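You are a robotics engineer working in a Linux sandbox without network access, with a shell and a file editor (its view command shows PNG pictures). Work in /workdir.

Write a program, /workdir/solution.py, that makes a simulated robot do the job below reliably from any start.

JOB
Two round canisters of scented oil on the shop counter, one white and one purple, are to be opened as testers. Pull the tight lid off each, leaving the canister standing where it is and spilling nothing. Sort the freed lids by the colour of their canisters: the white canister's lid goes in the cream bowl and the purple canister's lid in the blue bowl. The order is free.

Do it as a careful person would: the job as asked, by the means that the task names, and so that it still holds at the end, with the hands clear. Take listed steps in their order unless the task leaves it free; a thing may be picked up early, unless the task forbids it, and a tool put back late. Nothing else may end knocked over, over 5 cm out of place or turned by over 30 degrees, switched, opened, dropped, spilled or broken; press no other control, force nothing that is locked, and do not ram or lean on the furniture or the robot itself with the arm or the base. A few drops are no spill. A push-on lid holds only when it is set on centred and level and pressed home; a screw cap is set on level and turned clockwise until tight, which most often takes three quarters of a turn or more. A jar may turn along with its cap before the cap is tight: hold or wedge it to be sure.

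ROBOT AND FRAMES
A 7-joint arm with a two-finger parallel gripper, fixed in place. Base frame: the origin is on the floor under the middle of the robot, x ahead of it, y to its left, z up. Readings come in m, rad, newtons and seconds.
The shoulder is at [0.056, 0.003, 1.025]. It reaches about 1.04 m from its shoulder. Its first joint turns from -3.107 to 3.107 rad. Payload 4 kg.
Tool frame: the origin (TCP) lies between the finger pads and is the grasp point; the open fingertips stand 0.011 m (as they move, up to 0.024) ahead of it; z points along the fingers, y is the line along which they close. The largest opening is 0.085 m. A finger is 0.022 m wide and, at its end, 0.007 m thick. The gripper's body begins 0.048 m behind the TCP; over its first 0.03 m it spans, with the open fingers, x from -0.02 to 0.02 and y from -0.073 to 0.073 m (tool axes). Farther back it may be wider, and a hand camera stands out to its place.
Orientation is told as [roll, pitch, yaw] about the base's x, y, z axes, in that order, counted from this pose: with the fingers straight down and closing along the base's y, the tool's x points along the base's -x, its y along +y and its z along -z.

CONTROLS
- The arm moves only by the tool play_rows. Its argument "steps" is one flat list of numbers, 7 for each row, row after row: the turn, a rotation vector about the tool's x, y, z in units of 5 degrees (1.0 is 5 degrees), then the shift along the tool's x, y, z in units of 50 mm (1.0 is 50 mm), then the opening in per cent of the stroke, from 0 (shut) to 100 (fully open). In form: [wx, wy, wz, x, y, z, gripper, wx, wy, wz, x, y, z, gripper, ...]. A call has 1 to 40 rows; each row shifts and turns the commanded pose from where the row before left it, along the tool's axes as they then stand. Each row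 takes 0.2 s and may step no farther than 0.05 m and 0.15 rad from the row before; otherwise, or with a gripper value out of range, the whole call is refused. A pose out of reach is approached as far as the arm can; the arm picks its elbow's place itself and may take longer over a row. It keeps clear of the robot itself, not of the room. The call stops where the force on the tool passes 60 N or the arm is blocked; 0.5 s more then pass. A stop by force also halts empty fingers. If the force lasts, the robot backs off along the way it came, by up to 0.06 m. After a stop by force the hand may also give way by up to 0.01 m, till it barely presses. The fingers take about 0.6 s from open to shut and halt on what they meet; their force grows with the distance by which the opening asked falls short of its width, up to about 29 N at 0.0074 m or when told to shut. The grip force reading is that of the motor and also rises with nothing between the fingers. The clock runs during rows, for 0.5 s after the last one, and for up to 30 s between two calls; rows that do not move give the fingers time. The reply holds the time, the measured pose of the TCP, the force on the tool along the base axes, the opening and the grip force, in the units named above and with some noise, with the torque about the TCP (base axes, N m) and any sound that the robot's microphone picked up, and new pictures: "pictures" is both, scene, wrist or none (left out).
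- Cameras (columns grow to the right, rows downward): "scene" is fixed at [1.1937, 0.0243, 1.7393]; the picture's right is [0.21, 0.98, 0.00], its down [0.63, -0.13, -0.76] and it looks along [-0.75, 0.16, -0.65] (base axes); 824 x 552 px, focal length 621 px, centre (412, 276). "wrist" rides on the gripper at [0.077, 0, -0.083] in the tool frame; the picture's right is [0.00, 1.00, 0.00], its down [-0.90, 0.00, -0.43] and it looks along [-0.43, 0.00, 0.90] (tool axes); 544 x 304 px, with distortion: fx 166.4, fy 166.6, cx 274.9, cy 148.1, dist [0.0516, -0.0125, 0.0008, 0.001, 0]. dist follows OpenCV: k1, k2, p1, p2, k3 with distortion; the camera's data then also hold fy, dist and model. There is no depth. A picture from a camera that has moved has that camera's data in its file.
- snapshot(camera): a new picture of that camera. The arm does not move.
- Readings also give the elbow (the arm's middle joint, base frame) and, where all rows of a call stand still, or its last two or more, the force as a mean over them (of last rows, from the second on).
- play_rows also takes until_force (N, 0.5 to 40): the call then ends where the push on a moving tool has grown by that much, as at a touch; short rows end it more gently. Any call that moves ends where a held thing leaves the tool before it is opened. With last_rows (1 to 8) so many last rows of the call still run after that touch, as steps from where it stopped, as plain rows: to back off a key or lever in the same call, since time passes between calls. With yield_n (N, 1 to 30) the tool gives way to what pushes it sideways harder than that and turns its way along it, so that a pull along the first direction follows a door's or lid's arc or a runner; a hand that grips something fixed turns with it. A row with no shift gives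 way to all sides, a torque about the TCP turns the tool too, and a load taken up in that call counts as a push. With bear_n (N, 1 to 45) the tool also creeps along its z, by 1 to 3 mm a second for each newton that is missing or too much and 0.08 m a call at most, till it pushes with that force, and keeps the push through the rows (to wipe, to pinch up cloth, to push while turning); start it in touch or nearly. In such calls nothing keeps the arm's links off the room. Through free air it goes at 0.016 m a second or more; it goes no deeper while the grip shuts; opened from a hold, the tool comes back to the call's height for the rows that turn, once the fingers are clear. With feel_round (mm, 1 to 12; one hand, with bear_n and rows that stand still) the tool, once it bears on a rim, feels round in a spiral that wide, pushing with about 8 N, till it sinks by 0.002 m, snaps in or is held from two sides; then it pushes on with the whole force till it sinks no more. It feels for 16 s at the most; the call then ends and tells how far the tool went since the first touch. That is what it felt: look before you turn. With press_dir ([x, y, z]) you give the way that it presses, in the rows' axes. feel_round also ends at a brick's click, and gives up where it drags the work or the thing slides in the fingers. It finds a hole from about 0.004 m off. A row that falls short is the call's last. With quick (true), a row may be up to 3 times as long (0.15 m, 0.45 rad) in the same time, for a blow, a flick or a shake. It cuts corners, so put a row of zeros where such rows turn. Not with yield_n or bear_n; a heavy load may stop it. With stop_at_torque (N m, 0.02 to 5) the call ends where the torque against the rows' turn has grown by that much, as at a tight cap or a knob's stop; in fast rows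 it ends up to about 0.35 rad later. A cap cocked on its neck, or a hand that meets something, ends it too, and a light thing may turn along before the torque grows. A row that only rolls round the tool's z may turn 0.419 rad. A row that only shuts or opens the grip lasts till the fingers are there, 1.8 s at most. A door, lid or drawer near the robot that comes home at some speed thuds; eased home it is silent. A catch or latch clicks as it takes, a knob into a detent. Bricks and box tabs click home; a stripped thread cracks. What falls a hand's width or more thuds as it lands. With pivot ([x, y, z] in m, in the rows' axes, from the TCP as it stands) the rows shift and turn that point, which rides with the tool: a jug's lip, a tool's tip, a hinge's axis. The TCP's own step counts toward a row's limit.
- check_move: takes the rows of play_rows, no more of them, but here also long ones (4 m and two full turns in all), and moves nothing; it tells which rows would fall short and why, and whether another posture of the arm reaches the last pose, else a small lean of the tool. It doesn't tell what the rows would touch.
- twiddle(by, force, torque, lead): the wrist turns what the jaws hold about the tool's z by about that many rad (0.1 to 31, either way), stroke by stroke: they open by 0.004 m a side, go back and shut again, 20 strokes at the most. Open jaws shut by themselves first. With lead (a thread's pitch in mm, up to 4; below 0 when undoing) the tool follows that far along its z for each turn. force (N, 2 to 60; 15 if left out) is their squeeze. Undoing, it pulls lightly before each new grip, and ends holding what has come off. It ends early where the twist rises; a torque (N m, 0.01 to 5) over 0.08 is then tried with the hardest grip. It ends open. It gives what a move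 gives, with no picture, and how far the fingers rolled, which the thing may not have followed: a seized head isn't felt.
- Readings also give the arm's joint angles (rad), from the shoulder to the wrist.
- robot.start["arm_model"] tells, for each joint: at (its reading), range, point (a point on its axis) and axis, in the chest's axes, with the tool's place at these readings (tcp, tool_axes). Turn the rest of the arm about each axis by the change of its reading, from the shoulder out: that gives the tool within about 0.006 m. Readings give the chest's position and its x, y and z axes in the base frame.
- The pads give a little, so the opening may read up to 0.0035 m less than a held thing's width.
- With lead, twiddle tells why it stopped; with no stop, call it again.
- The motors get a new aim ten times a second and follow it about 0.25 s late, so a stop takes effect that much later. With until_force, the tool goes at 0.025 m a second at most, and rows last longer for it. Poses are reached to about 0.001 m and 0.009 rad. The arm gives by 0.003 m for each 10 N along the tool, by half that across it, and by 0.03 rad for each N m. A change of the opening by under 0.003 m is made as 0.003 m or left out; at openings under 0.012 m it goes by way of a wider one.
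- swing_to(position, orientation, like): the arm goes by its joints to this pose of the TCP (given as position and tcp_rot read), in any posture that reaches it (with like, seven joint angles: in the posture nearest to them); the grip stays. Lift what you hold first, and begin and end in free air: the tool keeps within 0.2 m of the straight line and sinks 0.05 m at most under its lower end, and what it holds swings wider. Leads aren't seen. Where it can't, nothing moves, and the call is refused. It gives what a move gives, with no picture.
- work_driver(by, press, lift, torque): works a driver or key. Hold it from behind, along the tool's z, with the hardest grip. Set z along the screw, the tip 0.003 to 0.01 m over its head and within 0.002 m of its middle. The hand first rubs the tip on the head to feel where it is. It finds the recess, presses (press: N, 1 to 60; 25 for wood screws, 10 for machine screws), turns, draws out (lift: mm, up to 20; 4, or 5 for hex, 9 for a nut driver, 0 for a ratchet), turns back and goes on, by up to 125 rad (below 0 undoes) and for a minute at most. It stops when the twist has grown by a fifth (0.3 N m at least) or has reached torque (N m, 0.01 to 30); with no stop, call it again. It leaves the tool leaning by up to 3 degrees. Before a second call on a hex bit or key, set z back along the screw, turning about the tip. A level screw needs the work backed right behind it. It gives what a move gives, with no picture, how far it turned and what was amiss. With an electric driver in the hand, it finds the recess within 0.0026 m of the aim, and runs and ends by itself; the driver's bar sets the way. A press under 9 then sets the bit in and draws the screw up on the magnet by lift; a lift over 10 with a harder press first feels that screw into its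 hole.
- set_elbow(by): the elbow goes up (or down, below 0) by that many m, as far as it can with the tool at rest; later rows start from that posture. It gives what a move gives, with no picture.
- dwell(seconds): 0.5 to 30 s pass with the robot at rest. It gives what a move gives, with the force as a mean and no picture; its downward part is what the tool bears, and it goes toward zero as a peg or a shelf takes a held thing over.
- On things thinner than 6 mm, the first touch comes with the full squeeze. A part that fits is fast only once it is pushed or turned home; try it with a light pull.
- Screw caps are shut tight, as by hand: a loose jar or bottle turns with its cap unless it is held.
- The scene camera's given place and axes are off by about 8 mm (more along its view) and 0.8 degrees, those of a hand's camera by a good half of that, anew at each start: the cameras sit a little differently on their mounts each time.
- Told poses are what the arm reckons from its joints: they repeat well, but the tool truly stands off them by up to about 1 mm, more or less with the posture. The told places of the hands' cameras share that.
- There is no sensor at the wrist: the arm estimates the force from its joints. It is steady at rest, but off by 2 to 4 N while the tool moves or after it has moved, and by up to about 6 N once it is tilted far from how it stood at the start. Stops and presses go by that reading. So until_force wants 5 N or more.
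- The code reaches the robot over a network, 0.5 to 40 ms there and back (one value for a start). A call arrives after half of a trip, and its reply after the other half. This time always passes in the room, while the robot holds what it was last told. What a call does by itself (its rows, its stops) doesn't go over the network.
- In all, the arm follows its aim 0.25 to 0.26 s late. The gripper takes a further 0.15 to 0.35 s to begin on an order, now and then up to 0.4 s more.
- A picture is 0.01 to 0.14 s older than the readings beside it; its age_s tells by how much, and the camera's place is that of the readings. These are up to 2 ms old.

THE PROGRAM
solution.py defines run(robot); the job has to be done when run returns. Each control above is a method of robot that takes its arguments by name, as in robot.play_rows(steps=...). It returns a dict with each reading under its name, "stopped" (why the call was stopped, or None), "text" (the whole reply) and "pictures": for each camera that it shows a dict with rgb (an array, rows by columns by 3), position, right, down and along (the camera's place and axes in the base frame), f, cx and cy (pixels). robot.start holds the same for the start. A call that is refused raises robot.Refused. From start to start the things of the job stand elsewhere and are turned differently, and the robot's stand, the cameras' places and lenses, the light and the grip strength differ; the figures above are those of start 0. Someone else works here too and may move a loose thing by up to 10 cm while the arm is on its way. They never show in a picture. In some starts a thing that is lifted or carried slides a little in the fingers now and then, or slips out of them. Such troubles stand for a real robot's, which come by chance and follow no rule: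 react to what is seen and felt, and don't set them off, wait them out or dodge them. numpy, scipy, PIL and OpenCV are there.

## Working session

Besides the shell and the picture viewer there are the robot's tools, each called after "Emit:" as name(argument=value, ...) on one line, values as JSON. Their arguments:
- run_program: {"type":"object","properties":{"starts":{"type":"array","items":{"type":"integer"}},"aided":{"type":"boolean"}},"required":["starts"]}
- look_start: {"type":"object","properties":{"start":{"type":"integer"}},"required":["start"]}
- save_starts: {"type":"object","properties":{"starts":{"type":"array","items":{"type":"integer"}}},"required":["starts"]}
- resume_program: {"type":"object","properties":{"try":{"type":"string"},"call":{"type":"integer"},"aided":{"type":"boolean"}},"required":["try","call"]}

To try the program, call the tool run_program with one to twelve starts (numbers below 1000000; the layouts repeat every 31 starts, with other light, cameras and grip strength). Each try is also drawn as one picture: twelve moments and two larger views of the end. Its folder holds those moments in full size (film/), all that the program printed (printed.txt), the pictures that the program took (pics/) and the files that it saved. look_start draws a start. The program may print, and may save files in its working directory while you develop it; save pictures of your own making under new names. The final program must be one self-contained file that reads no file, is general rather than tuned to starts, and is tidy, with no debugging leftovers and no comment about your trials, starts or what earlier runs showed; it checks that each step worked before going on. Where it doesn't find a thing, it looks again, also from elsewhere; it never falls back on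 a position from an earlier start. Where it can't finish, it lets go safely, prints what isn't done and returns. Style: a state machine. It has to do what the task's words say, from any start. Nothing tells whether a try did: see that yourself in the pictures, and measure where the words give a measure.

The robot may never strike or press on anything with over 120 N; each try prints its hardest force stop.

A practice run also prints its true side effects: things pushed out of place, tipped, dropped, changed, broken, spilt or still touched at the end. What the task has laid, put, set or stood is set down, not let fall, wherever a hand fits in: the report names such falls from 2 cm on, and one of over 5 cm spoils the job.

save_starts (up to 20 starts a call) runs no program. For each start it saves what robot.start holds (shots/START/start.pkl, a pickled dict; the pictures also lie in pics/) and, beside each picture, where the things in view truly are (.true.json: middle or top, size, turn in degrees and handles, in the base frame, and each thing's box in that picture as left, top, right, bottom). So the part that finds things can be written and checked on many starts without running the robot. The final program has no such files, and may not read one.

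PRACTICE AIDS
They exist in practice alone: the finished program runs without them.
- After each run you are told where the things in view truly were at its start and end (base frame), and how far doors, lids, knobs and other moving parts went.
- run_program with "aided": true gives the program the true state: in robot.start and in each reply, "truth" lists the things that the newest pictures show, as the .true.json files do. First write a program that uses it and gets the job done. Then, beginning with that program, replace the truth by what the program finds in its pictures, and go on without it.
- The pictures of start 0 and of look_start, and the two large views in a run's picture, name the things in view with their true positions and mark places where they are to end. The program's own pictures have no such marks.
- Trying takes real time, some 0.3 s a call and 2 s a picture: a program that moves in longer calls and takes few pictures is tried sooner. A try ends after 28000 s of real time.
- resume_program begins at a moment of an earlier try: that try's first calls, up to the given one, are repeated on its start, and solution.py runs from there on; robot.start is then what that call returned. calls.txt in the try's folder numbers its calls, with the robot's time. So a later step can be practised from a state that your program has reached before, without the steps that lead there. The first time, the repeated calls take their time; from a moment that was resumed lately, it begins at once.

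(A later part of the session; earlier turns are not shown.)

```bash
cd /workdir && cat src/c_move.py src/d_job.py
```

```text
# ---------------------------------------------------------------- moving

@dataclass
class Pose:
    position: np.ndarray
    azimuth: float
    tilt: float

    @property
    def axes(self):
        return tool_axes(self.azimuth, self.tilt)

    def reachable(self):
        """Whether the arm gets there with its elbow up and its wrist joint in range."""
        axes = self.axes
        wrist = self.position - WRIST_TO_TCP * axes[:, 2]
        span = np.linalg.norm(wrist - SHOULDER)
        if not 0.3 < span < WRIST_REACH:
            return False
        rise = (np.arcsin((wrist[2] - SHOULDER[2]) / span)
                - np.arccos((span ** 2 + FOREARM ** 2 - UPPER_ARM ** 2) / (2 * span * FOREARM)))
        forearm = np.cos(rise) * heading(bearing(wrist)) + np.sin(rise) * UP
        return forearm @ axes[:, 2] > np.cos(1.9)

    def moved(self, back=0.0, z=None):
        """The pose drawn back and set to a height, tilted further if the reach needs it."""
        position = self.position - back * heading(self.azimuth)
        pose = Pose(position if z is None else at_height(position, z), self.azimuth, self.tilt)
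        while not pose.reachable() and pose.tilt < np.radians(75):
            pose.tilt += np.radians(1)
        return pose


HAND_POINTS = np.vstack(finger_boxes(STROKE, 0.015) + wrist_boxes(0.025))


def clearance(position, axes, obstacles, held=None):
    """Least distance of the hand from upright cylinders, given as rows of (x, y, radius, top)."""
    points = position + (HAND_POINTS if held is None else np.vstack([HAND_POINTS, held])) @ axes.T
    points = points[points[:, 2] < obstacles[:, 3].max() + 0.05]
    if not len(points):
        return 0.05
    beside = np.linalg.norm(points[:, None, :2] - obstacles[:, :2], axis=-1) - obstacles[:, 2]
    above = points[:, None, 2] - obstacles[:, 3]
    outside = np.hypot(np.maximum(beside, 0), np.maximum(above, 0))
    return np.where(outside > 0, outside, np.maximum(beside, above)).min()


def choose_pose(position, obstacles, tilt, held=None):
    """The reachable pose at a point that keeps the hand clearest, with a tilt near the one wished."""
    best, least = None, np.inf
    for swivel in np.radians(np.arange(-90, 91, 10)):
        upright = Pose(position, bearing(position) + swivel, tilt)
        pose = Pose(position, upright.azimuth, upright.moved(z=position[2] + 0.015).tilt)
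        if not pose.reachable() or pose.tilt > np.radians(65):
            continue
        room = clearance(pose.position, pose.axes, obstacles, held)
        cost = -100 * min(room, 0.025) - 200 * min(room, 0.008) + 0.6 * abs(swivel) + 2 * (pose.tilt - tilt)
        if cost < least:
            best, least = pose, cost
    return best


def between(start, end, step, twist):
    """Evenly spaced (position, axes) pairs after `start`, up to `end`."""
    shift = end[0] - start[0]
    spin = Rotation.from_matrix(start[1].T @ end[1]).as_rotvec()
    count = int(max(1, np.ceil(np.linalg.norm(shift) / step), np.ceil(np.linalg.norm(spin) / twist)))
    return [(start[0] + shift * k / count, start[1] @ turn(spin * k / count)) for k in range(1, count + 1)]


class Arm:
    """The robot's controls, in base-frame poses.  Rows count from the pose last commanded."""

    def __init__(self, robot):
        self.robot = robot
        self.reading = robot.start
        self.position, self.axes = pose_of(robot.start)
        self.opening = 100.0
        self.popped = False

    @property
    def gap(self):
        return self.reading["finger_gap"]

    @property
    def wound_up(self):
        """Whether the upper arm has twisted so far that a joint may soon be at its end."""
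        return np.abs(self.reading["joint angles"])[[0, 2, 4, 6]].max() > 2.5

    @property
    def pose(self):
        x, _, z = self.axes.T
        forward = x + z
        return Pose(self.position, np.arctan2(forward[1], forward[0]), np.arccos(min(-z[2], 1.0)))

    def _note(self, reply):
        """Take in a reply; return whether the call ran to its end."""
        self.reading = reply
        self.popped |= "pop" in str(reply.get("heard", ""))
        position, axes = pose_of(reply)
        complete = not (reply["stopped"] or "out of reach" in reply["text"]
                        or np.linalg.norm(position - self.position) > 0.015)
        if not complete:
            self.position, self.axes = position, axes
        return complete

    def _plan(self, goals, step, twist):
        """The poses on the straight lines through Poses or (position, axes) pairs, and a row for each."""
        path = [(self.position, self.axes)]
        for goal in goals:
            path += between(path[-1], (goal.position, goal.axes) if isinstance(goal, Pose) else goal, step, twist)
        rows = [[*Rotation.from_matrix(axes.T @ next_axes).as_rotvec() / np.radians(5),
                 *axes.T @ (next_position - position) / 0.05, self.opening]
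                for (position, axes), (next_position, next_axes) in zip(path, path[1:])]
        return path[1:], rows

    def can_move(self, *goals):
        rows = self._plan(goals, 0.03, 0.12)[1]
        return "would fall short" not in self.robot.check_move(steps=np.ravel(rows[:MOST_ROWS]).tolist())

    def move(self, *goals, step=0.03, twist=0.12, **options):
        """Go through the goals in straight lines; return whether the tool got there."""
        path, rows = self._plan(goals, step, twist)
        for first in range(0, len(rows), MOST_ROWS):
            part = slice(first, first + MOST_ROWS)
            self.position, self.axes = path[part][-1]
            if not self._note(self.robot.play_rows(steps=np.ravel(rows[part]).tolist(), **options)):
                return False
        return True

    def rise(self, by, **options):
        return self.move((self.position + by * UP, self.axes), **options)

    def stand(self, rows=1, **options):
        self._note(self.robot.play_rows(steps=[0, 0, 0, 0, 0, 0, self.opening] * rows, **options))
        return self.reading

    def set_gap(self, gap):
        self.opening = 100 * gap / STROKE
        self.stand(2)

    def picture(self, cameras):
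        """New pictures, taken at rest.  In free air the commanded place is also set right."""
        reading = self.stand(pictures=cameras)
        position = np.array(reading["position"])
        if np.linalg.norm(position - self.position) > 0.0015:
            self.position = position
        return reading

    def swing(self, pose):
        """Go to a pose by the joints, ending with the elbow up and the wrist unwound."""
        orientation = Rotation.from_matrix(pose.axes @ FINGERS_DOWN).as_euler("xyz")
        like = [float(bearing(pose.position - WRIST_TO_TCP * pose.axes[:, 2])), 0.1, 0.0, 1.0, 0.0, 1.4, 0.0]
        try:
            reply = self.robot.swing_to(position=pose.position.tolist(), orientation=orientation.tolist(), like=like)
        except self.robot.Refused:
            return False
        self.position, self.axes = pose.position, pose.axes
        return self._note(reply)

    def unwind(self):
        """Roll the tool about its own axis until the last joint is at mid-range."""
        angle = self.reading["joint angles"][6]
        return self.move(*[(self.position, self.axes @ turn([0, 0, angle * share])) for share in (0.5, 1.0)])


# ---------------------------------------------------------------- the job

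GRIP_OVER_TOP = 0.002                   # only the fingertips hold the lid: more would wedge in a bowl
HOVER_HEIGHT = LID_TOP + 0.085
CARRY_HEIGHT = LID_TOP + 0.049
SURVEY_HEIGHT = COUNTER + 0.31
RELEASE_HEIGHT = BOWL_RIM + 0.0115
RELEASE_GAP = 2 * LID_RADIUS + 0.0036
LEAST_TILT = np.radians(22)
GRIP_GAP = 2 * LID_RADIUS - 0.005       # shutting fully would strike the brittle lid at full speed
HAND_SHADE = 0.8
PRY_LEAN, PRY_DRAG, PRY_STEP = 0.04, 0.007, 0.0006
PRY_STROKES = [(1, -0.0015, 0.003), (-1, 0.0035, -0.0015), (1, -0.0015, 0.004),   # side, lift from, lift to
               (-1, -0.002, 0.004), (1, 0.0045, -0.002), (-1, -0.002, 0.005)]


class Job:
    """The state machine: each state is a method that returns the next state."""

    def __init__(self, robot):
        self.arm = Arm(robot)
        self.offset = {"wrist": np.zeros(3), "scene": np.zeros(3)}
        self.calibrated = False
        self.places = {}            # canisters and bowls, by colour
        self.clutter = []
        self.todo = list(BOWL_FOR)
        self.freed = set()
        self.failed = {}
        self.tries = {}
        self.colour = None          # the canister being dealt with
        self.lid = None             # middle of its lid's top
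        self.grasp = None
        self.release = None
        self.held = None            # outline of the lid in the hand, in the tool frame

    def run(self):
        state = self.unfold
        while state is not None:
            state = state()

    # -- helpers

    def view(self, reading, camera):
        return View(reading, camera, self.offset[camera], self.held)

    def look(self, camera="wrist"):
        return self.view(self.arm.picture(camera), camera)

    def worn_out(self, step, limit):
        """Count a try at a step; tell whether there have been too many."""
        key = (self.colour, step)
        self.tries[key] = self.tries.get(key, 0) + 1
        return self.tries[key] > limit

    def holding(self):
        return abs(self.arm.gap - 2 * LID_RADIUS) < 0.005

    def obstacles(self, but=None):
        rows = [[*place[:2], 0.01, CLUTTER_TOP] for place in self.clutter]
        rows.append([*self.arm.position[:2], 2.0, COUNTER - 0.015])
        for name, place in self.places.items():
            if name != but:
                rows.append([*place[:2], LID_RADIUS, LID_TOP] if name in BOWL_FOR
                            else [*place[:2], BOWL_RADIUS, BOWL_RIM])
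        return np.array(rows)

    def travel(self, goal, height, step=0.03):
        """Go up, across and down to a pose, as low as is clear from the given height on.
        Where the joints do not allow that, swing there high over everything."""
        arm, obstacles = self.arm, self.obstacles()
        for extra in (0.0, 0.03, 0.06, 0.09):
            ends = [pose.moved(z=max(pose.position[2], height + extra)) for pose in (arm.pose, goal)]
            across = between(*[(pose.position, pose.axes) for pose in ends], 0.025, 0.15)
            if min(clearance(*point, obstacles, self.held) for point in across) > 0.012:
                break
        if arm.can_move(*ends, goal) and arm.move(*ends, goal, step=step) and not arm.wound_up:
            return True
        if self.held is not None and not self.holding():
            return False
        arm.move(arm.pose.moved(z=SURVEY_HEIGHT))
        return (arm.position[2] > HOVER_HEIGHT and arm.swing(goal.moved(z=SURVEY_HEIGHT))
                and arm.move(ends[1], goal, step=step))

    def things_in(self, view):
        found = find_canisters(view, SHOULDER, 1.0)
        for colour in BOWL_FOR.values():
            found[colour] = find_bowl(view, colour, SHOULDER, 1.0)
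        return {name: place for name, place in found.items() if place is not None}

    def observe(self):
        """Look with both cameras, update the places and return the names of the things seen."""
        reading = self.arm.picture("both")
        far, near = (self.things_in(self.view(reading, camera)) for camera in ("scene", "wrist"))
        shifts = [near[name] - far[name] for name in near if name in far and apart(near[name], far[name]) < 0.05]
        shift = np.median(shifts, axis=0) if shifts else np.zeros(3)
        self.offset["scene"] = self.offset["scene"] + shift
        seen = {name: place + shift for name, place in far.items()} | near
        self.places.update(seen)
        return set(seen)

    def survey_pose(self, point, swivel=0.0):
        """A high pose from which the hand's camera overlooks a point and its surroundings."""
        distance = np.clip(apart(point, SHOULDER) - 0.24, 0.36, 0.55)
        azimuth = bearing(point) + swivel
        position = at_height(SHOULDER + distance * heading(azimuth), SURVEY_HEIGHT)
        return Pose(position, azimuth, np.radians(40)).moved()

    def middle(self):
        return np.mean(list(self.places.values()) or [self.arm.position], axis=0)

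    def search(self, wanted, point):
        """Look from one place after another until all the wanted things have been seen."""
        wanted = set(wanted)
        for swivel in (0.0, 0.45, -0.45, -1.0, 1.0):
            self.travel(self.survey_pose(point, swivel), SURVEY_HEIGHT)
            wanted -= self.observe()
            if not wanted:
                return True
        return False

    def sight_lid(self, within):
        """The top of the lid that is being dealt with, as the hand's camera finds it now."""
        lids = find_lids(self.look(), self.lid[2], self.lid, within, HAND_SHADE)
        return min(lids, key=lambda lid: apart(lid.centre, self.lid), default=None)

    def give_up(self, reason):
        self.failed[self.colour] = reason
        self.todo.remove(self.colour)
        return self.choose

    # -- states

    def unfold(self):
        """Lift the hand out of the clutter and turn it so that its camera is on top."""
        arm = self.arm
        self.places = self.things_in(self.view(arm.reading, "scene"))
        start, axes, azimuth = arm.position, arm.axes, bearing(arm.position)
        across = np.cross(heading(azimuth), UP)
        outwards = max(0.42 - apart(start, SHOULDER), 0.0) * heading(azimuth)
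        arm.move((at_height(start, max(start[2], SURVEY_HEIGHT - 0.14)), axes),
                 (at_height(start, SURVEY_HEIGHT - 0.06), turn(0.38 * across) @ axes),
                 (at_height(start + outwards, SURVEY_HEIGHT), turn(0.6 * across) @ axes))
        if arm.position[2] > SURVEY_HEIGHT - 0.04:
            for point in (self.middle(), arm.position):
                if arm.swing(self.survey_pose(point)) or (arm.unwind() and arm.swing(self.survey_pose(point))):
                    return self.survey
        self.failed = dict.fromkeys(self.todo, "the hand could not be raised and turned")
        return self.report

    def survey(self):
        """Find the canisters, the bowls and the clutter."""
        everything = {*BOWL_FOR, *BOWL_FOR.values()}
        self.search(everything - set(self.places), self.middle())
        if apart(self.survey_pose(self.middle()).position, self.arm.position) > 0.08:
            self.search([], self.middle())
        views = [self.view(self.arm.reading, camera) for camera in ("scene", "wrist")]
        self.clutter = find_clutter(views, self.places.values())
        return self.choose

    def choose(self):
        """Take the nearer of the canisters that are left."""
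        if not self.todo:
            return self.park
        self.colour = min(self.todo, key=lambda c: apart(self.places[c], SHOULDER) if c in self.places else 9)
        if self.colour not in self.places or BOWL_FOR[self.colour] not in self.places:
            return self.give_up("the canister or its bowl was not found")
        self.lid = at_height(self.places[self.colour], LID_TOP)
        return self.hover

    def hover(self):
        """Plan the grasp, go above the lid and find it again from there."""
        if self.worn_out("hover", 12):
            return self.give_up("the hand could not be set round the lid")
        bowl = self.places[BOWL_FOR[self.colour]]
        tilt = Pose(bowl, bearing(bowl), LEAST_TILT).moved(z=RELEASE_HEIGHT + 0.015).tilt
        on_canister = self.lid[2] == LID_TOP
        self.grasp = choose_pose(self.lid + GRIP_OVER_TOP * UP,
                                 self.obstacles(but=self.colour if on_canister else None), tilt)
        if self.grasp is None:
            return self.give_up("the lid is out of reach")
        if not self.travel(self.grasp.moved(back=0.06, z=HOVER_HEIGHT), HOVER_HEIGHT):
            return self.relocate
        lid = self.sight_lid(0.03)
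        if lid is None:
            return self.relocate
        shift, self.lid = apart(lid.centre, self.lid), lid.centre
        if on_canister:
            self.places[self.colour] = lid.centre
        if shift > 0.015:
            return self.hover
        return self.reach if self.calibrated else self.calibrate

    def relocate(self):
        """The lid is not where it was: look the counter over again."""
        if self.colour in self.freed:
            return self.find_lost_lid
        if not self.search([self.colour], self.lid):
            return self.give_up("the canister was not found again")
        self.lid = at_height(self.places[self.colour], LID_TOP)
        return self.hover

    def calibrate(self):
        """Find how the camera sits on the hand: only its offset turns when the hand rolls over the lid."""
        arm = self.arm
        position, axes = arm.position, arm.axes
        design, measured = [], []
        for roll in (0.8, -0.8, 0.0):
            arm.move((position, axes @ turn([0, 0, roll])))
            view = self.look()
            lids = find_lids(view, LID_TOP, self.lid, 0.03, HAND_SHADE)
            if not lids:
                return self.relocate
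            measured.append(view.origin + (lids[0].centre - view.origin) * LID_RADIUS / lids[0].radius)
            design.append(np.hstack([np.eye(3)[:, :2], -pose_of(arm.reading)[1]]))
        design, measured = np.vstack(design), np.ravel(np.array(measured) - LID_TOP * UP)
        solution = np.linalg.lstsq(design, measured, rcond=None)[0]
        if np.abs(design @ solution - measured).max() > 0.004:
            return self.hover
        self.offset["wrist"] = solution[2:]
        self.calibrated = True
        return self.hover

    def reach(self):
        """Come down round the lid, measuring it once more from close by."""
        arm = self.arm
        self.grasp.position = self.lid + GRIP_OVER_TOP * UP
        arm.move(self.grasp.moved(back=0.012, z=self.lid[2] + 0.032), step=0.02)
        lid = self.sight_lid(0.015)
        if lid is None or apart(lid.centre, self.lid) > 0.008:
            return self.hover
        self.lid = lid.centre
        self.grasp.position = self.lid + GRIP_OVER_TOP * UP
        arm.move(self.grasp.moved(z=self.lid[2] + 0.02), step=0.015)
        arm.move(self.grasp, step=0.005, until_force=8)
        if arm.position[2] > self.grasp.position[2] + 0.004:
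            return self.hover
        lid = self.sight_lid(0.015)
        if lid is None or apart(lid.centre, self.grasp.position) > 0.004:
            return self.hover
        return self.grip

    def grip(self):
        arm = self.arm
        arm.set_gap(GRIP_GAP)
        if not self.holding():
            arm.set_gap(STROKE)
            return self.hover
        outline = np.vstack([ring(self.lid - depth * UP, LID_RADIUS + 0.002, ANGLES[::3])
                             for depth in (0, LID_HEIGHT)])
        self.held = (outline - arm.position) @ arm.axes
        return self.lift if self.colour in self.freed else self.pry

    def pry(self):
        """Lever the lid off: lean the canister a little and draw its foot slowly over the counter
        while the hand goes from a light press to a light pull, and back, until the lid pops."""
        arm = self.arm
        position, axes = arm.position, arm.axes
        forward = heading(self.grasp.azimuth)

        def leaning(side, shift, lift):
            return position + shift * np.cross(UP, forward) + lift * UP, turn(side * PRY_LEAN * forward) @ axes

        arm.popped = False
        for side, start, end in PRY_STROKES:
            arm.move(leaning(side, -side * PRY_DRAG, start), step=0.004, twist=0.03)
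            if self.holding() and not arm.popped:
                arm.move(leaning(side, side * PRY_DRAG, end), step=PRY_STEP)
            if arm.popped or not self.holding():
                break
        if not self.holding():
            return self.let_go
        arm.move((position + (0.003 if arm.popped else 0.0) * UP, axes), step=0.004, twist=0.03)
        if arm.popped:
            self.freed.add(self.colour)
            return self.lift
        return self.let_go

    def let_go(self):
        """The lid has stayed on: release it and begin again."""
        self.arm.set_gap(STROKE)
        self.held = None
        self.freed.discard(self.colour)
        return self.give_up("the lid would not come off") if self.worn_out("pry", 2) else self.hover

    def lift(self):
        """Draw the lid up, making sure at first that the canister stays behind."""
        arm = self.arm
        if self.lid[2] == LID_TOP:
            before = self.look("scene")
            arm.rise(0.009, step=0.005)
            if self.holding() and canister_rose(before, self.look("scene"), self.lid):
                arm.move(self.grasp, step=0.004)
                return self.let_go
        if self.holding():
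            arm.move(self.grasp.moved(z=self.lid[2] + 0.023), self.grasp.moved(z=CARRY_HEIGHT), step=0.012)
        return self.carry if self.holding() else self.find_lost_lid

    def carry(self):
        """Bring the lid over its bowl and find the rim there, beyond the lid."""
        arm, name = self.arm, BOWL_FOR[self.colour]
        if self.worn_out("carry", 8):
            return self.put_back
        self.release = choose_pose(at_height(self.places[name], RELEASE_HEIGHT), self.obstacles(but=name),
                                   self.grasp.tilt)
        if self.release is None:
            return self.put_back
        arrived = self.travel(self.release.moved(back=0.025, z=BOWL_RIM + 0.047), CARRY_HEIGHT, step=0.025)
        if not self.holding():
            return self.find_lost_lid
        rim = find_bowl(self.look(), name, self.places[name], 0.13, least_seen=0.25) if arrived else None
        if rim is None:
            return self.find_moved_bowl
        shift, self.places[name] = apart(rim, self.places[name]), rim
        return self.set_down if shift < 0.012 else self.carry

    def find_moved_bowl(self):
        """The bowl is not where it was: look for it from over the counter, the lid still in hand."""
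        name = BOWL_FOR[self.colour]
        others = [place for other, place in self.places.items() if other != name]
        for spot in [self.arm.position, (self.places[name] + self.middle()) / 2] + others:
            self.travel(Pose(spot, bearing(spot), 0.1).moved(z=CARRY_HEIGHT + 0.02), CARRY_HEIGHT)
            if not self.holding():
                return self.find_lost_lid
            if name in self.observe():
                return self.carry
        return self.put_back

    def set_down(self):
        """Lower the lid into the bowl, open the fingers just enough and draw them out."""
        arm = self.arm
        self.release.position = at_height(self.places[BOWL_FOR[self.colour]], RELEASE_HEIGHT)
        arm.move(self.release.moved(z=BOWL_RIM + 0.037), step=0.015)
        if self.holding() and not arm.move(self.release, step=0.005, until_force=7) and self.holding():
            if arm.position[2] > RELEASE_HEIGHT + 0.012:
                return self.carry
            arm.rise(0.002)
        if not self.holding():
            return self.find_lost_lid
        arm.set_gap(RELEASE_GAP)
        self.held = None
        arm.rise(0.025, step=0.007)
        arm.set_gap(STROKE)
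        return self.check

    def check(self):
        """See that the lid lies in its bowl."""
        name = BOWL_FOR[self.colour]
        self.travel(self.release.moved(back=0.04, z=CARRY_HEIGHT), CARRY_HEIGHT)
        view = self.look()
        rim = find_bowl(view, name, self.places[name], 0.12)
        if rim is not None and find_lids(view, LID_TOP_IN_BOWL, rim, 0.025, HAND_SHADE):
            self.places[name] = rim
            self.todo.remove(self.colour)
            return self.choose
        return self.find_lost_lid

    def find_lost_lid(self):
        self.held = None
        self.arm.set_gap(STROKE)
        self.arm.move(self.arm.pose.moved(z=HOVER_HEIGHT))
        self.look("both" if False else "wrist")
        self.search([], self.arm.position)
        return self.give_up("the lid was lost")

    def put_back(self):
        """The lid cannot be brought to its bowl: lay it back on its canister."""
        self.travel(self.grasp.moved(z=self.grasp.position[2] + 0.025), CARRY_HEIGHT)
        self.arm.move(self.grasp, step=0.005, until_force=7)
        self.arm.set_gap(STROKE)
        self.held = None
        return self.give_up("the lid could not be brought into its bowl")

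    def park(self):
        self.travel(self.survey_pose(self.middle()), HOVER_HEIGHT)
        self.observe()
        return self.report

    def report(self):
        for colour, reason in self.failed.items():
            print(f"Not done: the {colour} canister's lid is not in the {BOWL_FOR[colour]} bowl ({reason}).")
        if not self.failed:
            print("Both canisters are open and each lid lies in its bowl.")
        return None


def run(robot):
    Job(robot).run()
```

```bash
cd /workdir && python3 dev/rep.py 23 23; cat dev/build.sh; ls dev; ls runs | tail -20
```

```text
== 023_start11 unfold:1 survey:3 choose:5 hover:5[SHORT(row 5, 6, 7, 8, 9, 10 (row 5: joint 1 at its end (1 is at the shoulder);)] calibrate:9 G(2)@23 P@32 hover:39 G(2)@49 P@58.
    off[5.1, -0.8, -12.8] grasp(t24 s0) e[2.9, 1.3] inhand[-2.3, -0.1, -1.6]t0 rel(t24 s0) e[2.6, -0.2] grasp(t36 s0) e[2.8, 0.1] inhand[-2.8, 0.3, -1.8]t0 rel(t36 s0) e[3.1, -0.7] | OK
== 023_start16 ~ G(2)@21 P@30 G(2)@45 P@54.
    off[-2.1, 3.9, 5.0] grasp(t33 s0) e[0.7, -0.4] inhand[-1.0, 2.7, 2.2]t1 rel(t33 s0) e[0.6, -0.0] grasp(t46 s30) e[0.8, -0.6] inhand[-0.3, 0.8, 0.5]t0 rel(t46 s0) e[0.9, -0.1] | OK
== 023_start17 ~ G(6)@21 P@34 G(4)@49 P@60.
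    off[2.0, 2.9, -1.5] grasp(t22 s-19) e[1.1, -1.3] inhand[-0.9, -0.7, -2.0]t1 rel(t22 s0) e[0.4, -1.2] grasp(t33 s0) e[0.4, -1.2] inhand[-0.1, 0.2, 0.3]t0 rel(t33 s0) e[0.3, -1.1] | OK
== 023_start18 ~ G(2)@21 P@30 G(2)@45 P@54.
    off[-2.0, 1.6, 10.7] grasp(t22 s19) e[-0.0, -0.8] inhand[-0.5, 0.1, 0.3]t1 rel(t22 s0) e[-0.2, -0.9] grasp(t43 s0) e[0.4, -1.0] inhand[-0.3, -0.3, -0.4]t1 rel(t43 s0) e[0.8, -0.9] | OK
== 023_start19 ~ G(2)@21 P@30 G(2)@45 P@54.
    off[-0.8, 0.8, 2.3] grasp(t22 s0) e[0.3, -0.7] inhand[0.1, -0.4, -0.2]t0 rel(t22 s0) e[-0.4, -0.4] grasp(t27 s0) e[0.1, -0.8] inhand[0.2, 0.7, -0.3]t1 rel(t27 s0) e[-0.3, -0.7] | OK
== 023_start21 ~ G(2)@21 P@30 G(2)@45 P@54.
    off[2.3, -0.2, 1.3] grasp(t22 s59) e[-0.1, 1.4] inhand[-1.0, -0.7, 0.1]t0 rel(t22 s0) e[-0.6, -0.5] grasp(t25 s0) e[-0.3, 0.5] inhand[0.0, -0.5, -1.3]t0 rel(t25 s0) e[-1.3, -0.0] | OK
== 023_start22 ~ G(2)@21 P@30 G(2)@45 P@54.
    off[-2.2, 0.7, 1.5] grasp(t26 s20) e[1.1, -0.5] inhand[-0.3, 0.1, -0.8]t0 rel(t26 s0) e[-0.6, -0.1] grasp(t49 s0) e[0.0, -0.4] inhand[0.5, -0.1, -0.1]t0 rel(t49 s0) e[0.3, -0.9] | OK
== 023_start23 ~ G(4)@21 P@32 G(2)@47 P@56.
    off[-2.9, -0.5, 3.5] grasp(t23 s0) e[0.2, 0.2] inhand[0.3, -0.4, -0.9]t1 rel(t23 s0) e[0.1, -0.1] grasp(t37 s0) e[0.2, 0.7] inhand[-0.8, 0.6, 0.9]t0 rel(t37 s0) e[0.7, 0.2] | OK
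cd /workdir; cat src/*.py > solution.py; [ "$1" = dev ] && cat dev/hook.py >> solution.py; python3 -c "import solution"
ana.py
base.py
build.sh
col.py
e1.py
e10.py
e11.py
e12.py
e13.py
e14.py
e2.py
e3.py
e4.py
e5.py
e6.py
e7.py
e8.py
e9.py
ed.py
eh.py
hand.py
hook.py
lab.py
lab.sh
pic.py
pry.py
rep.py
show.py
t_blue.py
t_lid.py
t_prof.py
t_scene.py
018_start10
018_start11
018_start12
018_start13
018_start14
018_start34
018_start37
018_start40
019_start12
020_start12
021_start12
022_start12
023_start11
023_start16
023_start17
023_start18
023_start19
023_start21
023_start22
023_start23
```

Emit:
run_program(starts=[24,25,26,28,29,30,51,58], aided=true)

```text
start 24: the program ran to its end; ended at 107 s after 73 calls; force stops 0; side effects: none; picture: runs/024_start24/film.png
truly, at the start (base frame, m): lidded canister middle [0.847, 0.066, 1.128], turned 121.0 degrees; canister lid middle [0.847, 0.066, 1.173], turned 121.0 degrees; mixing bowl middle [0.795, -0.117, 1.104], turned 154.0 degrees; lidded canister middle [0.75, 0.236, 1.128], turned 40.0 degrees; canister lid middle [0.75, 0.236, 1.173], turned 40.0 degrees; mixing bowl middle [0.655, -0.035, 1.104], turned 44.0 degrees; marker pen middle [0.576, 0.231, 1.151], turned 135.0 degrees; pen pot middle [0.584, 0.222, 1.135], turned 125.0 degrees; marker cap middle [0.576, 0.231, 1.206], turned 135.0 degrees; marker cap middle [0.595, 0.213, 1.206], turned 135.0 degrees; marker pen middle [0.569, 0.331, 1.183], turned 135.0 degrees; marker cap middle [0.561, 0.322, 1.27], turned 135.0 degrees; pen pot middle [0.576, 0.358, 1.129], turned 125.0 degrees; pen pot middle [0.644, 0.303, 1.129], turned 125.0 degrees; marker pen middle [0.636, 0.312, 1.151], turned 135.0 degrees; marker pen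 middle [0.567, 0.366, 1.151], turned 135.0 degrees
truly, at the end (base frame, m): lidded canister middle [0.849, 0.066, 1.128], turned 119.0 degrees; canister lid middle [0.794, -0.117, 1.107], turned 106.0 degrees; mixing bowl middle [0.795, -0.117, 1.104], turned 154.0 degrees; lidded canister middle [0.748, 0.237, 1.128], turned 40.0 degrees; canister lid middle [0.655, -0.035, 1.107], turned -31.0 degrees; mixing bowl middle [0.655, -0.035, 1.104], turned 44.0 degrees; marker cap middle [0.595, 0.213, 1.206], turned 135.0 degrees; marker cap middle [0.576, 0.231, 1.206], turned 135.0 degrees; marker pen middle [0.594, 0.212, 1.151], turned 135.0 degrees; marker cap middle [0.561, 0.322, 1.27], turned 135.0 degrees; marker pen middle [0.576, 0.231, 1.151], turned 135.0 degrees; pen pot middle [0.584, 0.222, 1.135], turned 125.0 degrees; marker cap middle [0.655, 0.294, 1.206], turned 135.0 degrees; marker cap middle [0.636, 0.312, 1.206], turned 135.0 degrees; marker pen middle [0.569, 0.331, 1.183], turned 135.0 degrees; marker pen middle [0.654, 0.293, 1.151], turned 135.0 degrees
Both canisters are open and each lid lies in its bowl.

start 25: the program ran to its end; ended at 100 s after 71 calls; force stops 0; side effects: none; picture: runs/024_start25/film.png
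truly, at the start (base frame, m): lidded canister middle [0.735, 0.251, 1.128], turned 173.0 degrees; canister lid middle [0.735, 0.251, 1.173], turned 173.0 degrees; mixing bowl middle [0.658, 0.085, 1.104], turned 148.0 degrees; lidded canister middle [0.538, 0.303, 1.128], turned 28.0 degrees; canister lid middle [0.538, 0.303, 1.173], turned 28.0 degrees; mixing bowl middle [0.486, 0.158, 1.104], turned -123.0 degrees; pen pot middle [0.484, 0.383, 1.135], turned 125.0 degrees; marker cap middle [0.494, 0.374, 1.206], turned 135.0 degrees
truly, at the end (base frame, m): lidded canister middle [0.735, 0.252, 1.128], turned 173.0 degrees; canister lid middle [0.657, 0.087, 1.108], turned 161.0 degrees; mixing bowl middle [0.658, 0.085, 1.104], turned 148.0 degrees; lidded canister middle [0.537, 0.305, 1.128], turned 25.0 degrees; canister lid middle [0.485, 0.158, 1.107], turned -44.0 degrees; mixing bowl middle [0.486, 0.158, 1.104], turned -123.0 degrees; marker cap middle [0.494, 0.374, 1.206], turned 135.0 degrees; marker cap middle [0.476, 0.392, 1.206], turned 135.0 degrees; marker pen middle [0.494, 0.373, 1.151], turned 135.0 degrees; marker pen middle [0.475, 0.392, 1.151], turned 135.0 degrees; pen pot middle [0.484, 0.383, 1.135], turned 125.0 degrees; marker cap middle [0.46, 0.484, 1.27], turned 135.0 degrees; marker cap middle [0.554, 0.455, 1.206], turned 135.0 degrees; marker cap middle [0.536, 0.474, 1.206], turned 135.0 degrees; marker pen middle [0.468, 0.493, 1.183], turned 135.0 degrees; marker pen middle [0.554, 0.455, 1.151], turned 135.0 degrees
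Both canisters are open and each lid lies in its bowl.

start 26: the program ran to its end; ended at 109 s after 73 calls; force stops 0; side effects: none; picture: runs/024_start26/film.png
truly, at the start (base frame, m): lidded canister middle [0.73, 0.17, 1.128], turned -124.0 degrees; canister lid middle [0.73, 0.17, 1.173], turned -124.0 degrees; mixing bowl middle [0.624, 0.022, 1.104], turned -134.0 degrees; lidded canister middle [0.564, 0.341, 1.128], turned -124.0 degrees; canister lid middle [0.564, 0.341, 1.173], turned -124.0 degrees; mixing bowl middle [0.454, 0.109, 1.104], turned -103.0 degrees; small glass middle [0.854, -0.03, 1.119], turned 135.0 degrees; marker pen middle [0.437, 0.317, 1.151], turned 135.0 degrees; marker cap middle [0.438, 0.317, 1.206], turned 135.0 degrees; pen pot middle [0.427, 0.327, 1.135], turned 125.0 degrees; marker pen middle [0.419, 0.335, 1.151], turned 135.0 degrees; marker cap middle [0.419, 0.336, 1.206], turned 135.0 degrees
truly, at the end (base frame, m): lidded canister middle [0.73, 0.172, 1.128], turned -126.0 degrees; canister lid middle [0.624, 0.022, 1.107], turned -136.0 degrees; mixing bowl middle [0.624, 0.022, 1.104], turned -134.0 degrees; lidded canister middle [0.564, 0.342, 1.128], turned -125.0 degrees; canister lid middle [0.454, 0.109, 1.108], turned 147.0 degrees; mixing bowl middle [0.454, 0.109, 1.104], turned -103.0 degrees; marker cap middle [0.438, 0.317, 1.206], turned 135.0 degrees; marker cap middle [0.419, 0.336, 1.206], turned 135.0 degrees; marker pen middle [0.437, 0.317, 1.151], turned 135.0 degrees; marker pen middle [0.419, 0.335, 1.151], turned 135.0 degrees; pen pot middle [0.427, 0.327, 1.135], turned 125.0 degrees; marker cap middle [0.403, 0.427, 1.27], turned 135.0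 degrees; marker cap middle [0.498, 0.399, 1.206], turned 135.0 degrees; marker cap middle [0.479, 0.417, 1.206], turned 135.0 degrees; marker pen middle [0.497, 0.398, 1.151], turned 135.0 degrees; marker pen middle [0.412, 0.436, 1.183], turned 135.0 degrees
Both canisters are open and each lid lies in its bowl.

start 28: the program ran to its end; ended at 101 s after 71 calls; force stops 0; side effects: none; picture: runs/024_start28/film.png
truly, at the start (base frame, m): lidded canister middle [0.681, -0.394, 1.128], turned -71.0 degrees; canister lid middle [0.681, -0.394, 1.173], turned -71.0 degrees; mixing bowl middle [0.489, -0.412, 1.104], turned 98.0 degrees; lidded canister middle [0.634, -0.122, 1.128], turned -141.0 degrees; canister lid middle [0.634, -0.122, 1.173], turned -141.0 degrees; mixing bowl middle [0.456, -0.204, 1.104], turned 129.0 degrees; marker pen middle [0.601, -0.009, 1.151], turned 90.0 degrees; pen pot middle [0.601, -0.021, 1.135], turned 80.0 degrees; marker pen middle [0.601, -0.035, 1.151], turned 90.0 degrees; marker cap middle [0.602, -0.009, 1.206], turned 90.0 degrees; marker cap middle [0.602, -0.035, 1.206], turned 90.0 degrees
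truly, at the end (base frame, m): lidded canister middle [0.683, -0.394, 1.128], turned -71.0 degrees; canister lid middle [0.486, -0.413, 1.107], turned -88.0 degrees; mixing bowl middle [0.489, -0.412, 1.104], turned 98.0 degrees; lidded canister middle [0.633, -0.12, 1.128], turned -141.0 degrees; canister lid middle [0.455, -0.203, 1.107], turned 132.0 degrees; mixing bowl middle [0.456, -0.204, 1.104], turned 130.0 degrees; marker cap middle [0.602, -0.035, 1.206], turned 90.0 degrees; marker cap middle [0.602, -0.009, 1.206], turned 90.0 degrees; marker pen middle [0.601, -0.035, 1.151], turned 90.0 degrees; marker pen middle [0.601, -0.009, 1.151], turned 90.0 degrees; pen pot middle [0.601, -0.021, 1.135], turned 80.0 degrees; marker cap middle [0.656, 0.067, 1.27], turned 90.0 degrees; marker cap middle [0.702, -0.02, 1.206], turned 90.0 degrees; marker cap middle [0.702, 0.006, 1.206], turned 90.0 degrees; marker pen middle [0.667, 0.068, 1.183], turned 90.0 degrees; marker pen middle [0.701, -0.02, 1.151], turned 90.0 degrees
Both canisters are open and each lid lies in its bowl.

start 29: the program ran to its end; ended at 101 s after 71 calls; force stops 0; side effects: none; picture: runs/024_start29/film.png
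truly, at the start (base frame, m): lidded canister middle [0.836, 0.033, 1.128], turned -131.0 degrees; canister lid middle [0.836, 0.033, 1.173], turned -131.0 degrees; mixing bowl middle [0.767, -0.06, 1.104], turned 135.0 degrees; lidded canister middle [0.706, 0.283, 1.128], turned -178.0 degrees; canister lid middle [0.706, 0.283, 1.173], turned -178.0 degrees; mixing bowl middle [0.579, 0.098, 1.104], turned 62.0 degrees; marker pen middle [0.523, 0.283, 1.151], turned 135.0 degrees; pen pot middle [0.513, 0.293, 1.135], turned 125.0 degrees; marker cap middle [0.524, 0.283, 1.206], turned 135.0 degrees; marker pen middle [0.505, 0.301, 1.151], turned 135.0 degrees; marker cap middle [0.505, 0.302, 1.206], turned 135.0 degrees; marker pen middle [0.583, 0.364, 1.151], turned 135.0 degrees; pen pot middle [0.573, 0.374, 1.129], turned 125.0 degrees; marker cap middle [0.584, 0.365, 1.206], turned 135.0 degrees; marker pen middle [0.565, 0.383, 1.151], turned 135.0 degrees; marker cap middle [0.566, 0.383, 1.206], turned 135.0 degrees
truly, at the end (base frame, m): lidded canister middle [0.836, 0.034, 1.128], turned -131.0 degrees; canister lid middle [0.768, -0.059, 1.107], turned -127.0 degrees; mixing bowl middle [0.767, -0.06, 1.104], turned 135.0 degrees; lidded canister middle [0.706, 0.285, 1.128], turned -178.0 degrees; canister lid middle [0.578, 0.098, 1.107], turned 164.0 degrees; mixing bowl middle [0.579, 0.098, 1.104], turned 62.0 degrees; marker cap middle [0.524, 0.283, 1.206], turned 135.0 degrees; marker cap middle [0.505, 0.302, 1.206], turned 135.0 degrees; marker pen middle [0.523, 0.283, 1.151], turned 135.0 degrees; marker pen middle [0.505, 0.301, 1.151], turned 135.0 degrees; pen pot middle [0.513, 0.293, 1.135], turned 125.0 degrees;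 marker cap middle [0.49, 0.393, 1.27], turned 135.0 degrees; marker cap middle [0.584, 0.365, 1.206], turned 135.0 degrees; marker cap middle [0.566, 0.383, 1.206], turned 135.0 degrees; marker pen middle [0.583, 0.364, 1.151], turned 135.0 degrees; marker pen middle [0.498, 0.402, 1.183], turned 135.0 degrees
Both canisters are open and each lid lies in its bowl.

start 30: the program ran to its end; ended at 101 s after 73 calls; force stops 0; side effects: none; picture: runs/024_start30/film.png
truly, at the start (base frame, m): lidded canister middle [0.414, 0.539, 1.128], turned -176.0 degrees; canister lid middle [0.414, 0.539, 1.173], turned -176.0 degrees; mixing bowl middle [0.535, 0.358, 1.104], turned 85.0 degrees; lidded canister middle [0.275, 0.577, 1.128], turned 23.0 degrees; canister lid middle [0.275, 0.577, 1.173], turned 23.0 degrees; mixing bowl middle [0.32, 0.325, 1.104], turned -55.0 degrees
truly, at the end (base frame, m): lidded canister middle [0.412, 0.541, 1.128], turned -176.0 degrees; canister lid middle [0.534, 0.358, 1.107], turned 165.0 degrees; mixing bowl middle [0.535, 0.358, 1.104], turned 85.0 degrees; lidded canister middle [0.273, 0.579, 1.128], turned 23.0 degrees; canister lid middle [0.319, 0.325, 1.108], turned 4.0 degrees; mixing bowl middle [0.32, 0.325, 1.104], turned -55.0 degrees; marker cap middle [0.085, 0.426, 1.206], turned -180.0 degrees; marker cap middle [0.059, 0.426, 1.206], turned -180.0 degrees; marker pen middle [0.085, 0.425, 1.151], turned -180.0 degrees; marker pen middle [0.059, 0.425, 1.151], turned -180.0 degrees; pen pot middle [0.071, 0.425, 1.135], turned 170.0 degrees; marker cap middle [0.07, 0.526, 1.206], turned -180.0 degrees; marker cap middle [-0.017, 0.48, 1.27], turned 180.0 degrees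; marker cap middle [0.044, 0.526, 1.206], turned -180.0 degrees; marker pen middle [0.07, 0.525, 1.151], turned -180.0 degrees; marker pen middle [0.044, 0.525, 1.151], turned -180.0 degrees
Both canisters are open and each lid lies in its bowl.

start 51: the simulator could not run this start; take another

start 58: the program ran to its end; ended at 100 s after 71 calls; force stops 0; side effects: none; picture: runs/024_start58/film.png
truly, at the start (base frame, m): lidded canister middle [0.54, -0.397, 1.128], turned 105.0 degrees; canister lid middle [0.54, -0.397, 1.173], turned 105.0 degrees; mixing bowl middle [0.398, -0.478, 1.104], turned 0.0 degrees; lidded canister middle [0.615, -0.162, 1.128], turned 105.0 degrees; canister lid middle [0.615, -0.162, 1.173], turned 105.0 degrees; mixing bowl middle [0.334, -0.225, 1.104], turned 59.0 degrees; pen pot middle [0.426, -0.021, 1.135], turned 80.0 degrees; marker cap middle [0.427, -0.035, 1.206], turned 90.0 degrees; marker pen middle [0.426, -0.009, 1.151], turned 90.0 degrees; marker cap middle [0.427, -0.009, 1.206], turned 90.0 degrees; pen pot middle [0.526, -0.006, 1.129], turned 80.0 degrees; marker pen middle [0.493, 0.068, 1.183], turned 90.0 degrees; pen pot middle [0.516, 0.082, 1.129], turned 80.0 degrees; marker cap middle [0.481, 0.067, 1.27], turned 90.0 degrees; marker cap middle [0.517, 0.094, 1.206], turned 90.0 degrees; small glass middle [0.476, -0.575, 1.119], turned 90.0 degrees
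truly, at the end (base frame, m): lidded canister middle [0.542, -0.397, 1.128], turned 105.0 degrees; canister lid middle [0.398, -0.479, 1.108], turned 91.0 degrees; mixing bowl middle [0.398, -0.478, 1.104], turned 0.0 degrees; lidded canister middle [0.617, -0.161, 1.128], turned 104.0 degrees; canister lid middle [0.333, -0.225, 1.107], turned 83.0 degrees; mixing bowl middle [0.334, -0.225, 1.104], turned 59.0 degrees; marker cap middle [0.427, -0.035, 1.206], turned 90.0 degrees; marker cap middle [0.427, -0.009, 1.206], turned 90.0 degrees; marker cap middle [0.527, -0.02, 1.206], turned 90.0 degrees; marker pen middle [0.426, -0.009, 1.151], turned 90.0 degrees; marker cap middle [0.481, 0.067, 1.27], turned 90.0 degrees; pen pot middle [0.426, -0.021, 1.135], turned 80.0 degrees; marker cap middle [0.527, 0.006, 1.206], turned 90.0 degrees; marker pen middle [0.526, -0.02, 1.151], turned 90.0 degrees; marker pen middle [0.526, 0.006, 1.151], turned 90.0 degrees; pen pot middle [0.526, -0.006, 1.129], turned 80.0 degrees
Both canisters are open and each lid lies in its bowl.
```

```bash
cd /workdir && cat dev/hook.py dev/rep.py dev/pic.py dev/ed.py
```

```text
# ---- development logging (not part of the final program)
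import pickle as _pk, time as _tm
class _Spy:
    def __init__(s, r): s.r = r; s.start = r.start; s.Refused = r.Refused; s.log = [dict(r.start, state='start', n=0)]; s.state = ''; s.n = 0; s.notes = []
    def __getattr__(s, k):
        def f(**kw):
            o = getattr(s.r, k)(**kw)
            if k == 'check_move':
                if 'would fall short' in o: s.notes.append('SHORT(%s)' % o['text'][18:90])
                return o
            s.n += 1
            s.log.append(dict(o, state=s.state, n=s.n, off={a: b.copy() for a, b in s.job.offset.items()}, held=s.job.held))
            if o['stopped']: s.notes.append('STOP#%d(%s)' % (s.n, o['stopped'][:70]))
            if 'heard' in o: s.notes.append('%s#%d' % (o['heard'], s.n))
            if 'out of reach' in o['text']: s.notes.append('REACH#%d' % s.n)
            return o
        return f
def run(robot):
    spy = _Spy(robot); job = Job(spy); spy.job = job
    state = job.unfold; lines = []
    try:
        while state is not None:
            spy.state = state.__name__; n0 = spy.n; spy.notes = []
            state = state()
            lines.append('%s:%d' % (spy.state, n0 + 1) + ('[' + ' '.join(spy.notes) + ']' if spy.notes else ''))
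            spy.log[-1].setdefault('after', []).append(dict(state=spy.state, places=dict(job.places), lid=job.lid, colour=job.colour, clutter=job.clutter, off=dict(job.offset),
                 grasp=job.grasp and (job.grasp.position, job.grasp.azimuth, job.grasp.tilt), release=job.release and (job.release.position, job.release.azimuth, job.release.tilt)))
    finally:
        open('trace.txt', 'w').write(' '.join(lines) + '\n')
        _pk.dump(spy.log, open('log.pkl', 'wb'))
"""summary of logged runs: python3 dev/rep.py FIRST [LAST]"""
import sys,glob,pickle,numpy as np
def runs(a,b):
    return [d for d in sorted(glob.glob('runs/*')) if a<=int(d[5:8])<=b]
import re
def short(t):
    t=re.sub(r'unfold:1 survey:3 choose:\d+ hover:\d+ calibrate:\d+ ','~ ',t)
    t=re.sub(r'hover:\d+ reach:\d+ grip:\d+ pry:(\d+)\[pop#(\d+)\] lift:\d+',lambda m:'G(%d)@%s'%(int(m[2])-int(m[1])+1,m[1]),t)
    t=re.sub(r'carry:\d+ set_down:(\d+) check:\d+ choose:\d+',r'P@\1',t)
    t=re.sub(r' park:\d+ report:\d+','.',t)
    return t[:900]
def truth_near(l,name,p):
    T=[t for t in l.get('truth',[]) if t['name']==name]
    return min(T,key=lambda t:np.hypot(*(np.array(t['centre'])-p)[:2]),default=None)
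if __name__=='__main__':
  a=int(sys.argv[1]); b=int(sys.argv[2]) if len(sys.argv)>2 else 999
  for d in runs(a,b):
    try: L=pickle.load(open(d+'/log.pkl','rb'))
    except Exception as e: print(d,e); continue
    print('==',d[5:],short(open(d+'/trace.txt').read().strip())); o=[]; last=L[0]
    for l in L:
        if l.get('truth'): last=l
        for A in l.get('after',[]):
            mm=lambda v:np.round(np.array(v)*1000,1).tolist()
            if A['state']=='calibrate': o.append('off%s'%mm(A['off']['wrist']))
            if A['state']=='reach':
                t=truth_near(last,'canister lid',A['lid']); g=A['grasp']
                o.append('grasp(t%d s%d)'%(np.degrees(g[2]),np.degrees(g[1]-np.arctan2(g[0][1]-.003,g[0][0]-.056))))
                if t: o.append('e%s'%mm((A['lid']-t['centre'])[:2]))
            if A['state']=='carry' and l.get('truth'):
                t=truth_near(l,'canister lid',np.array(l['position']))
                if t: o.append('inhand%s'%mm(np.array(t['centre'])-l['position']+[0,0,.016])+'t%d'%t['tilt'])
            if A['state']=='set_down':
                g=A['release']; t=truth_near(last,'mixing bowl',g[0])
                o.append('rel(t%d s%d)'%(np.degrees(g[2]),np.degrees(g[1]-np.arctan2(g[0][1]-.003,g[0][0]-.056))))
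                if t: o.append('e%s'%mm((g[0]-t['centre'])[:2]))
    print('   ',*o[:13], '|',open(d+'/printed.txt').read().strip()[-200:].replace('Both canisters are open and each lid lies in its bowl.','OK'))
"""python3 dev/pic.py RUN:N[:cam] ... -> pics/z.png"""
import sys,glob,pickle,numpy as np,cv2
ims=[];cache={}
for a in sys.argv[1:]:
    p=a.split(':'); d=glob.glob('runs/'+p[0])[0]
    L=cache.setdefault(d,None) or pickle.load(open(d+'/log.pkl','rb')); cache[d]=L
    l=[x for x in L if x['n']==int(p[1])][0]
    cam=p[2] if len(p)>2 else list(l['pictures'])[-1]
    im=l['pictures'][cam]['rgb'][...,::-1].copy()
    im=cv2.resize(im,(816,456) if cam=='wrist' else (680,456)); im=np.pad(im,((0,0),(0,816-im.shape[1]),(0,0)))
    cv2.putText(im,a+' '+l['state'],(5,20),0,.6,(0,0,255),2); ims.append(im)
if len(ims)%2: ims.append(ims[0]*0)
cv2.imwrite('pics/z.png',np.vstack([np.hstack(ims[i:i+2]) for i in range(0,len(ims),2)]))
def sub(f,a,b):
    f='src/'+f; s=open(f).read(); assert s.count(a)==1,(f,a,s.count(a)); open(f,'w').write(s.replace(a,b))
def between(f,a,b,new):
    """replace from marker a up to (not including) marker b"""
    f='src/'+f; s=open(f).read(); assert s.count(a)==1,(f,a,s.count(a)); i=s.index(a); j=s.index(b,i+len(a)) if b else len(s); open(f,'w').write(s[:i]+new+s[j:])
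```

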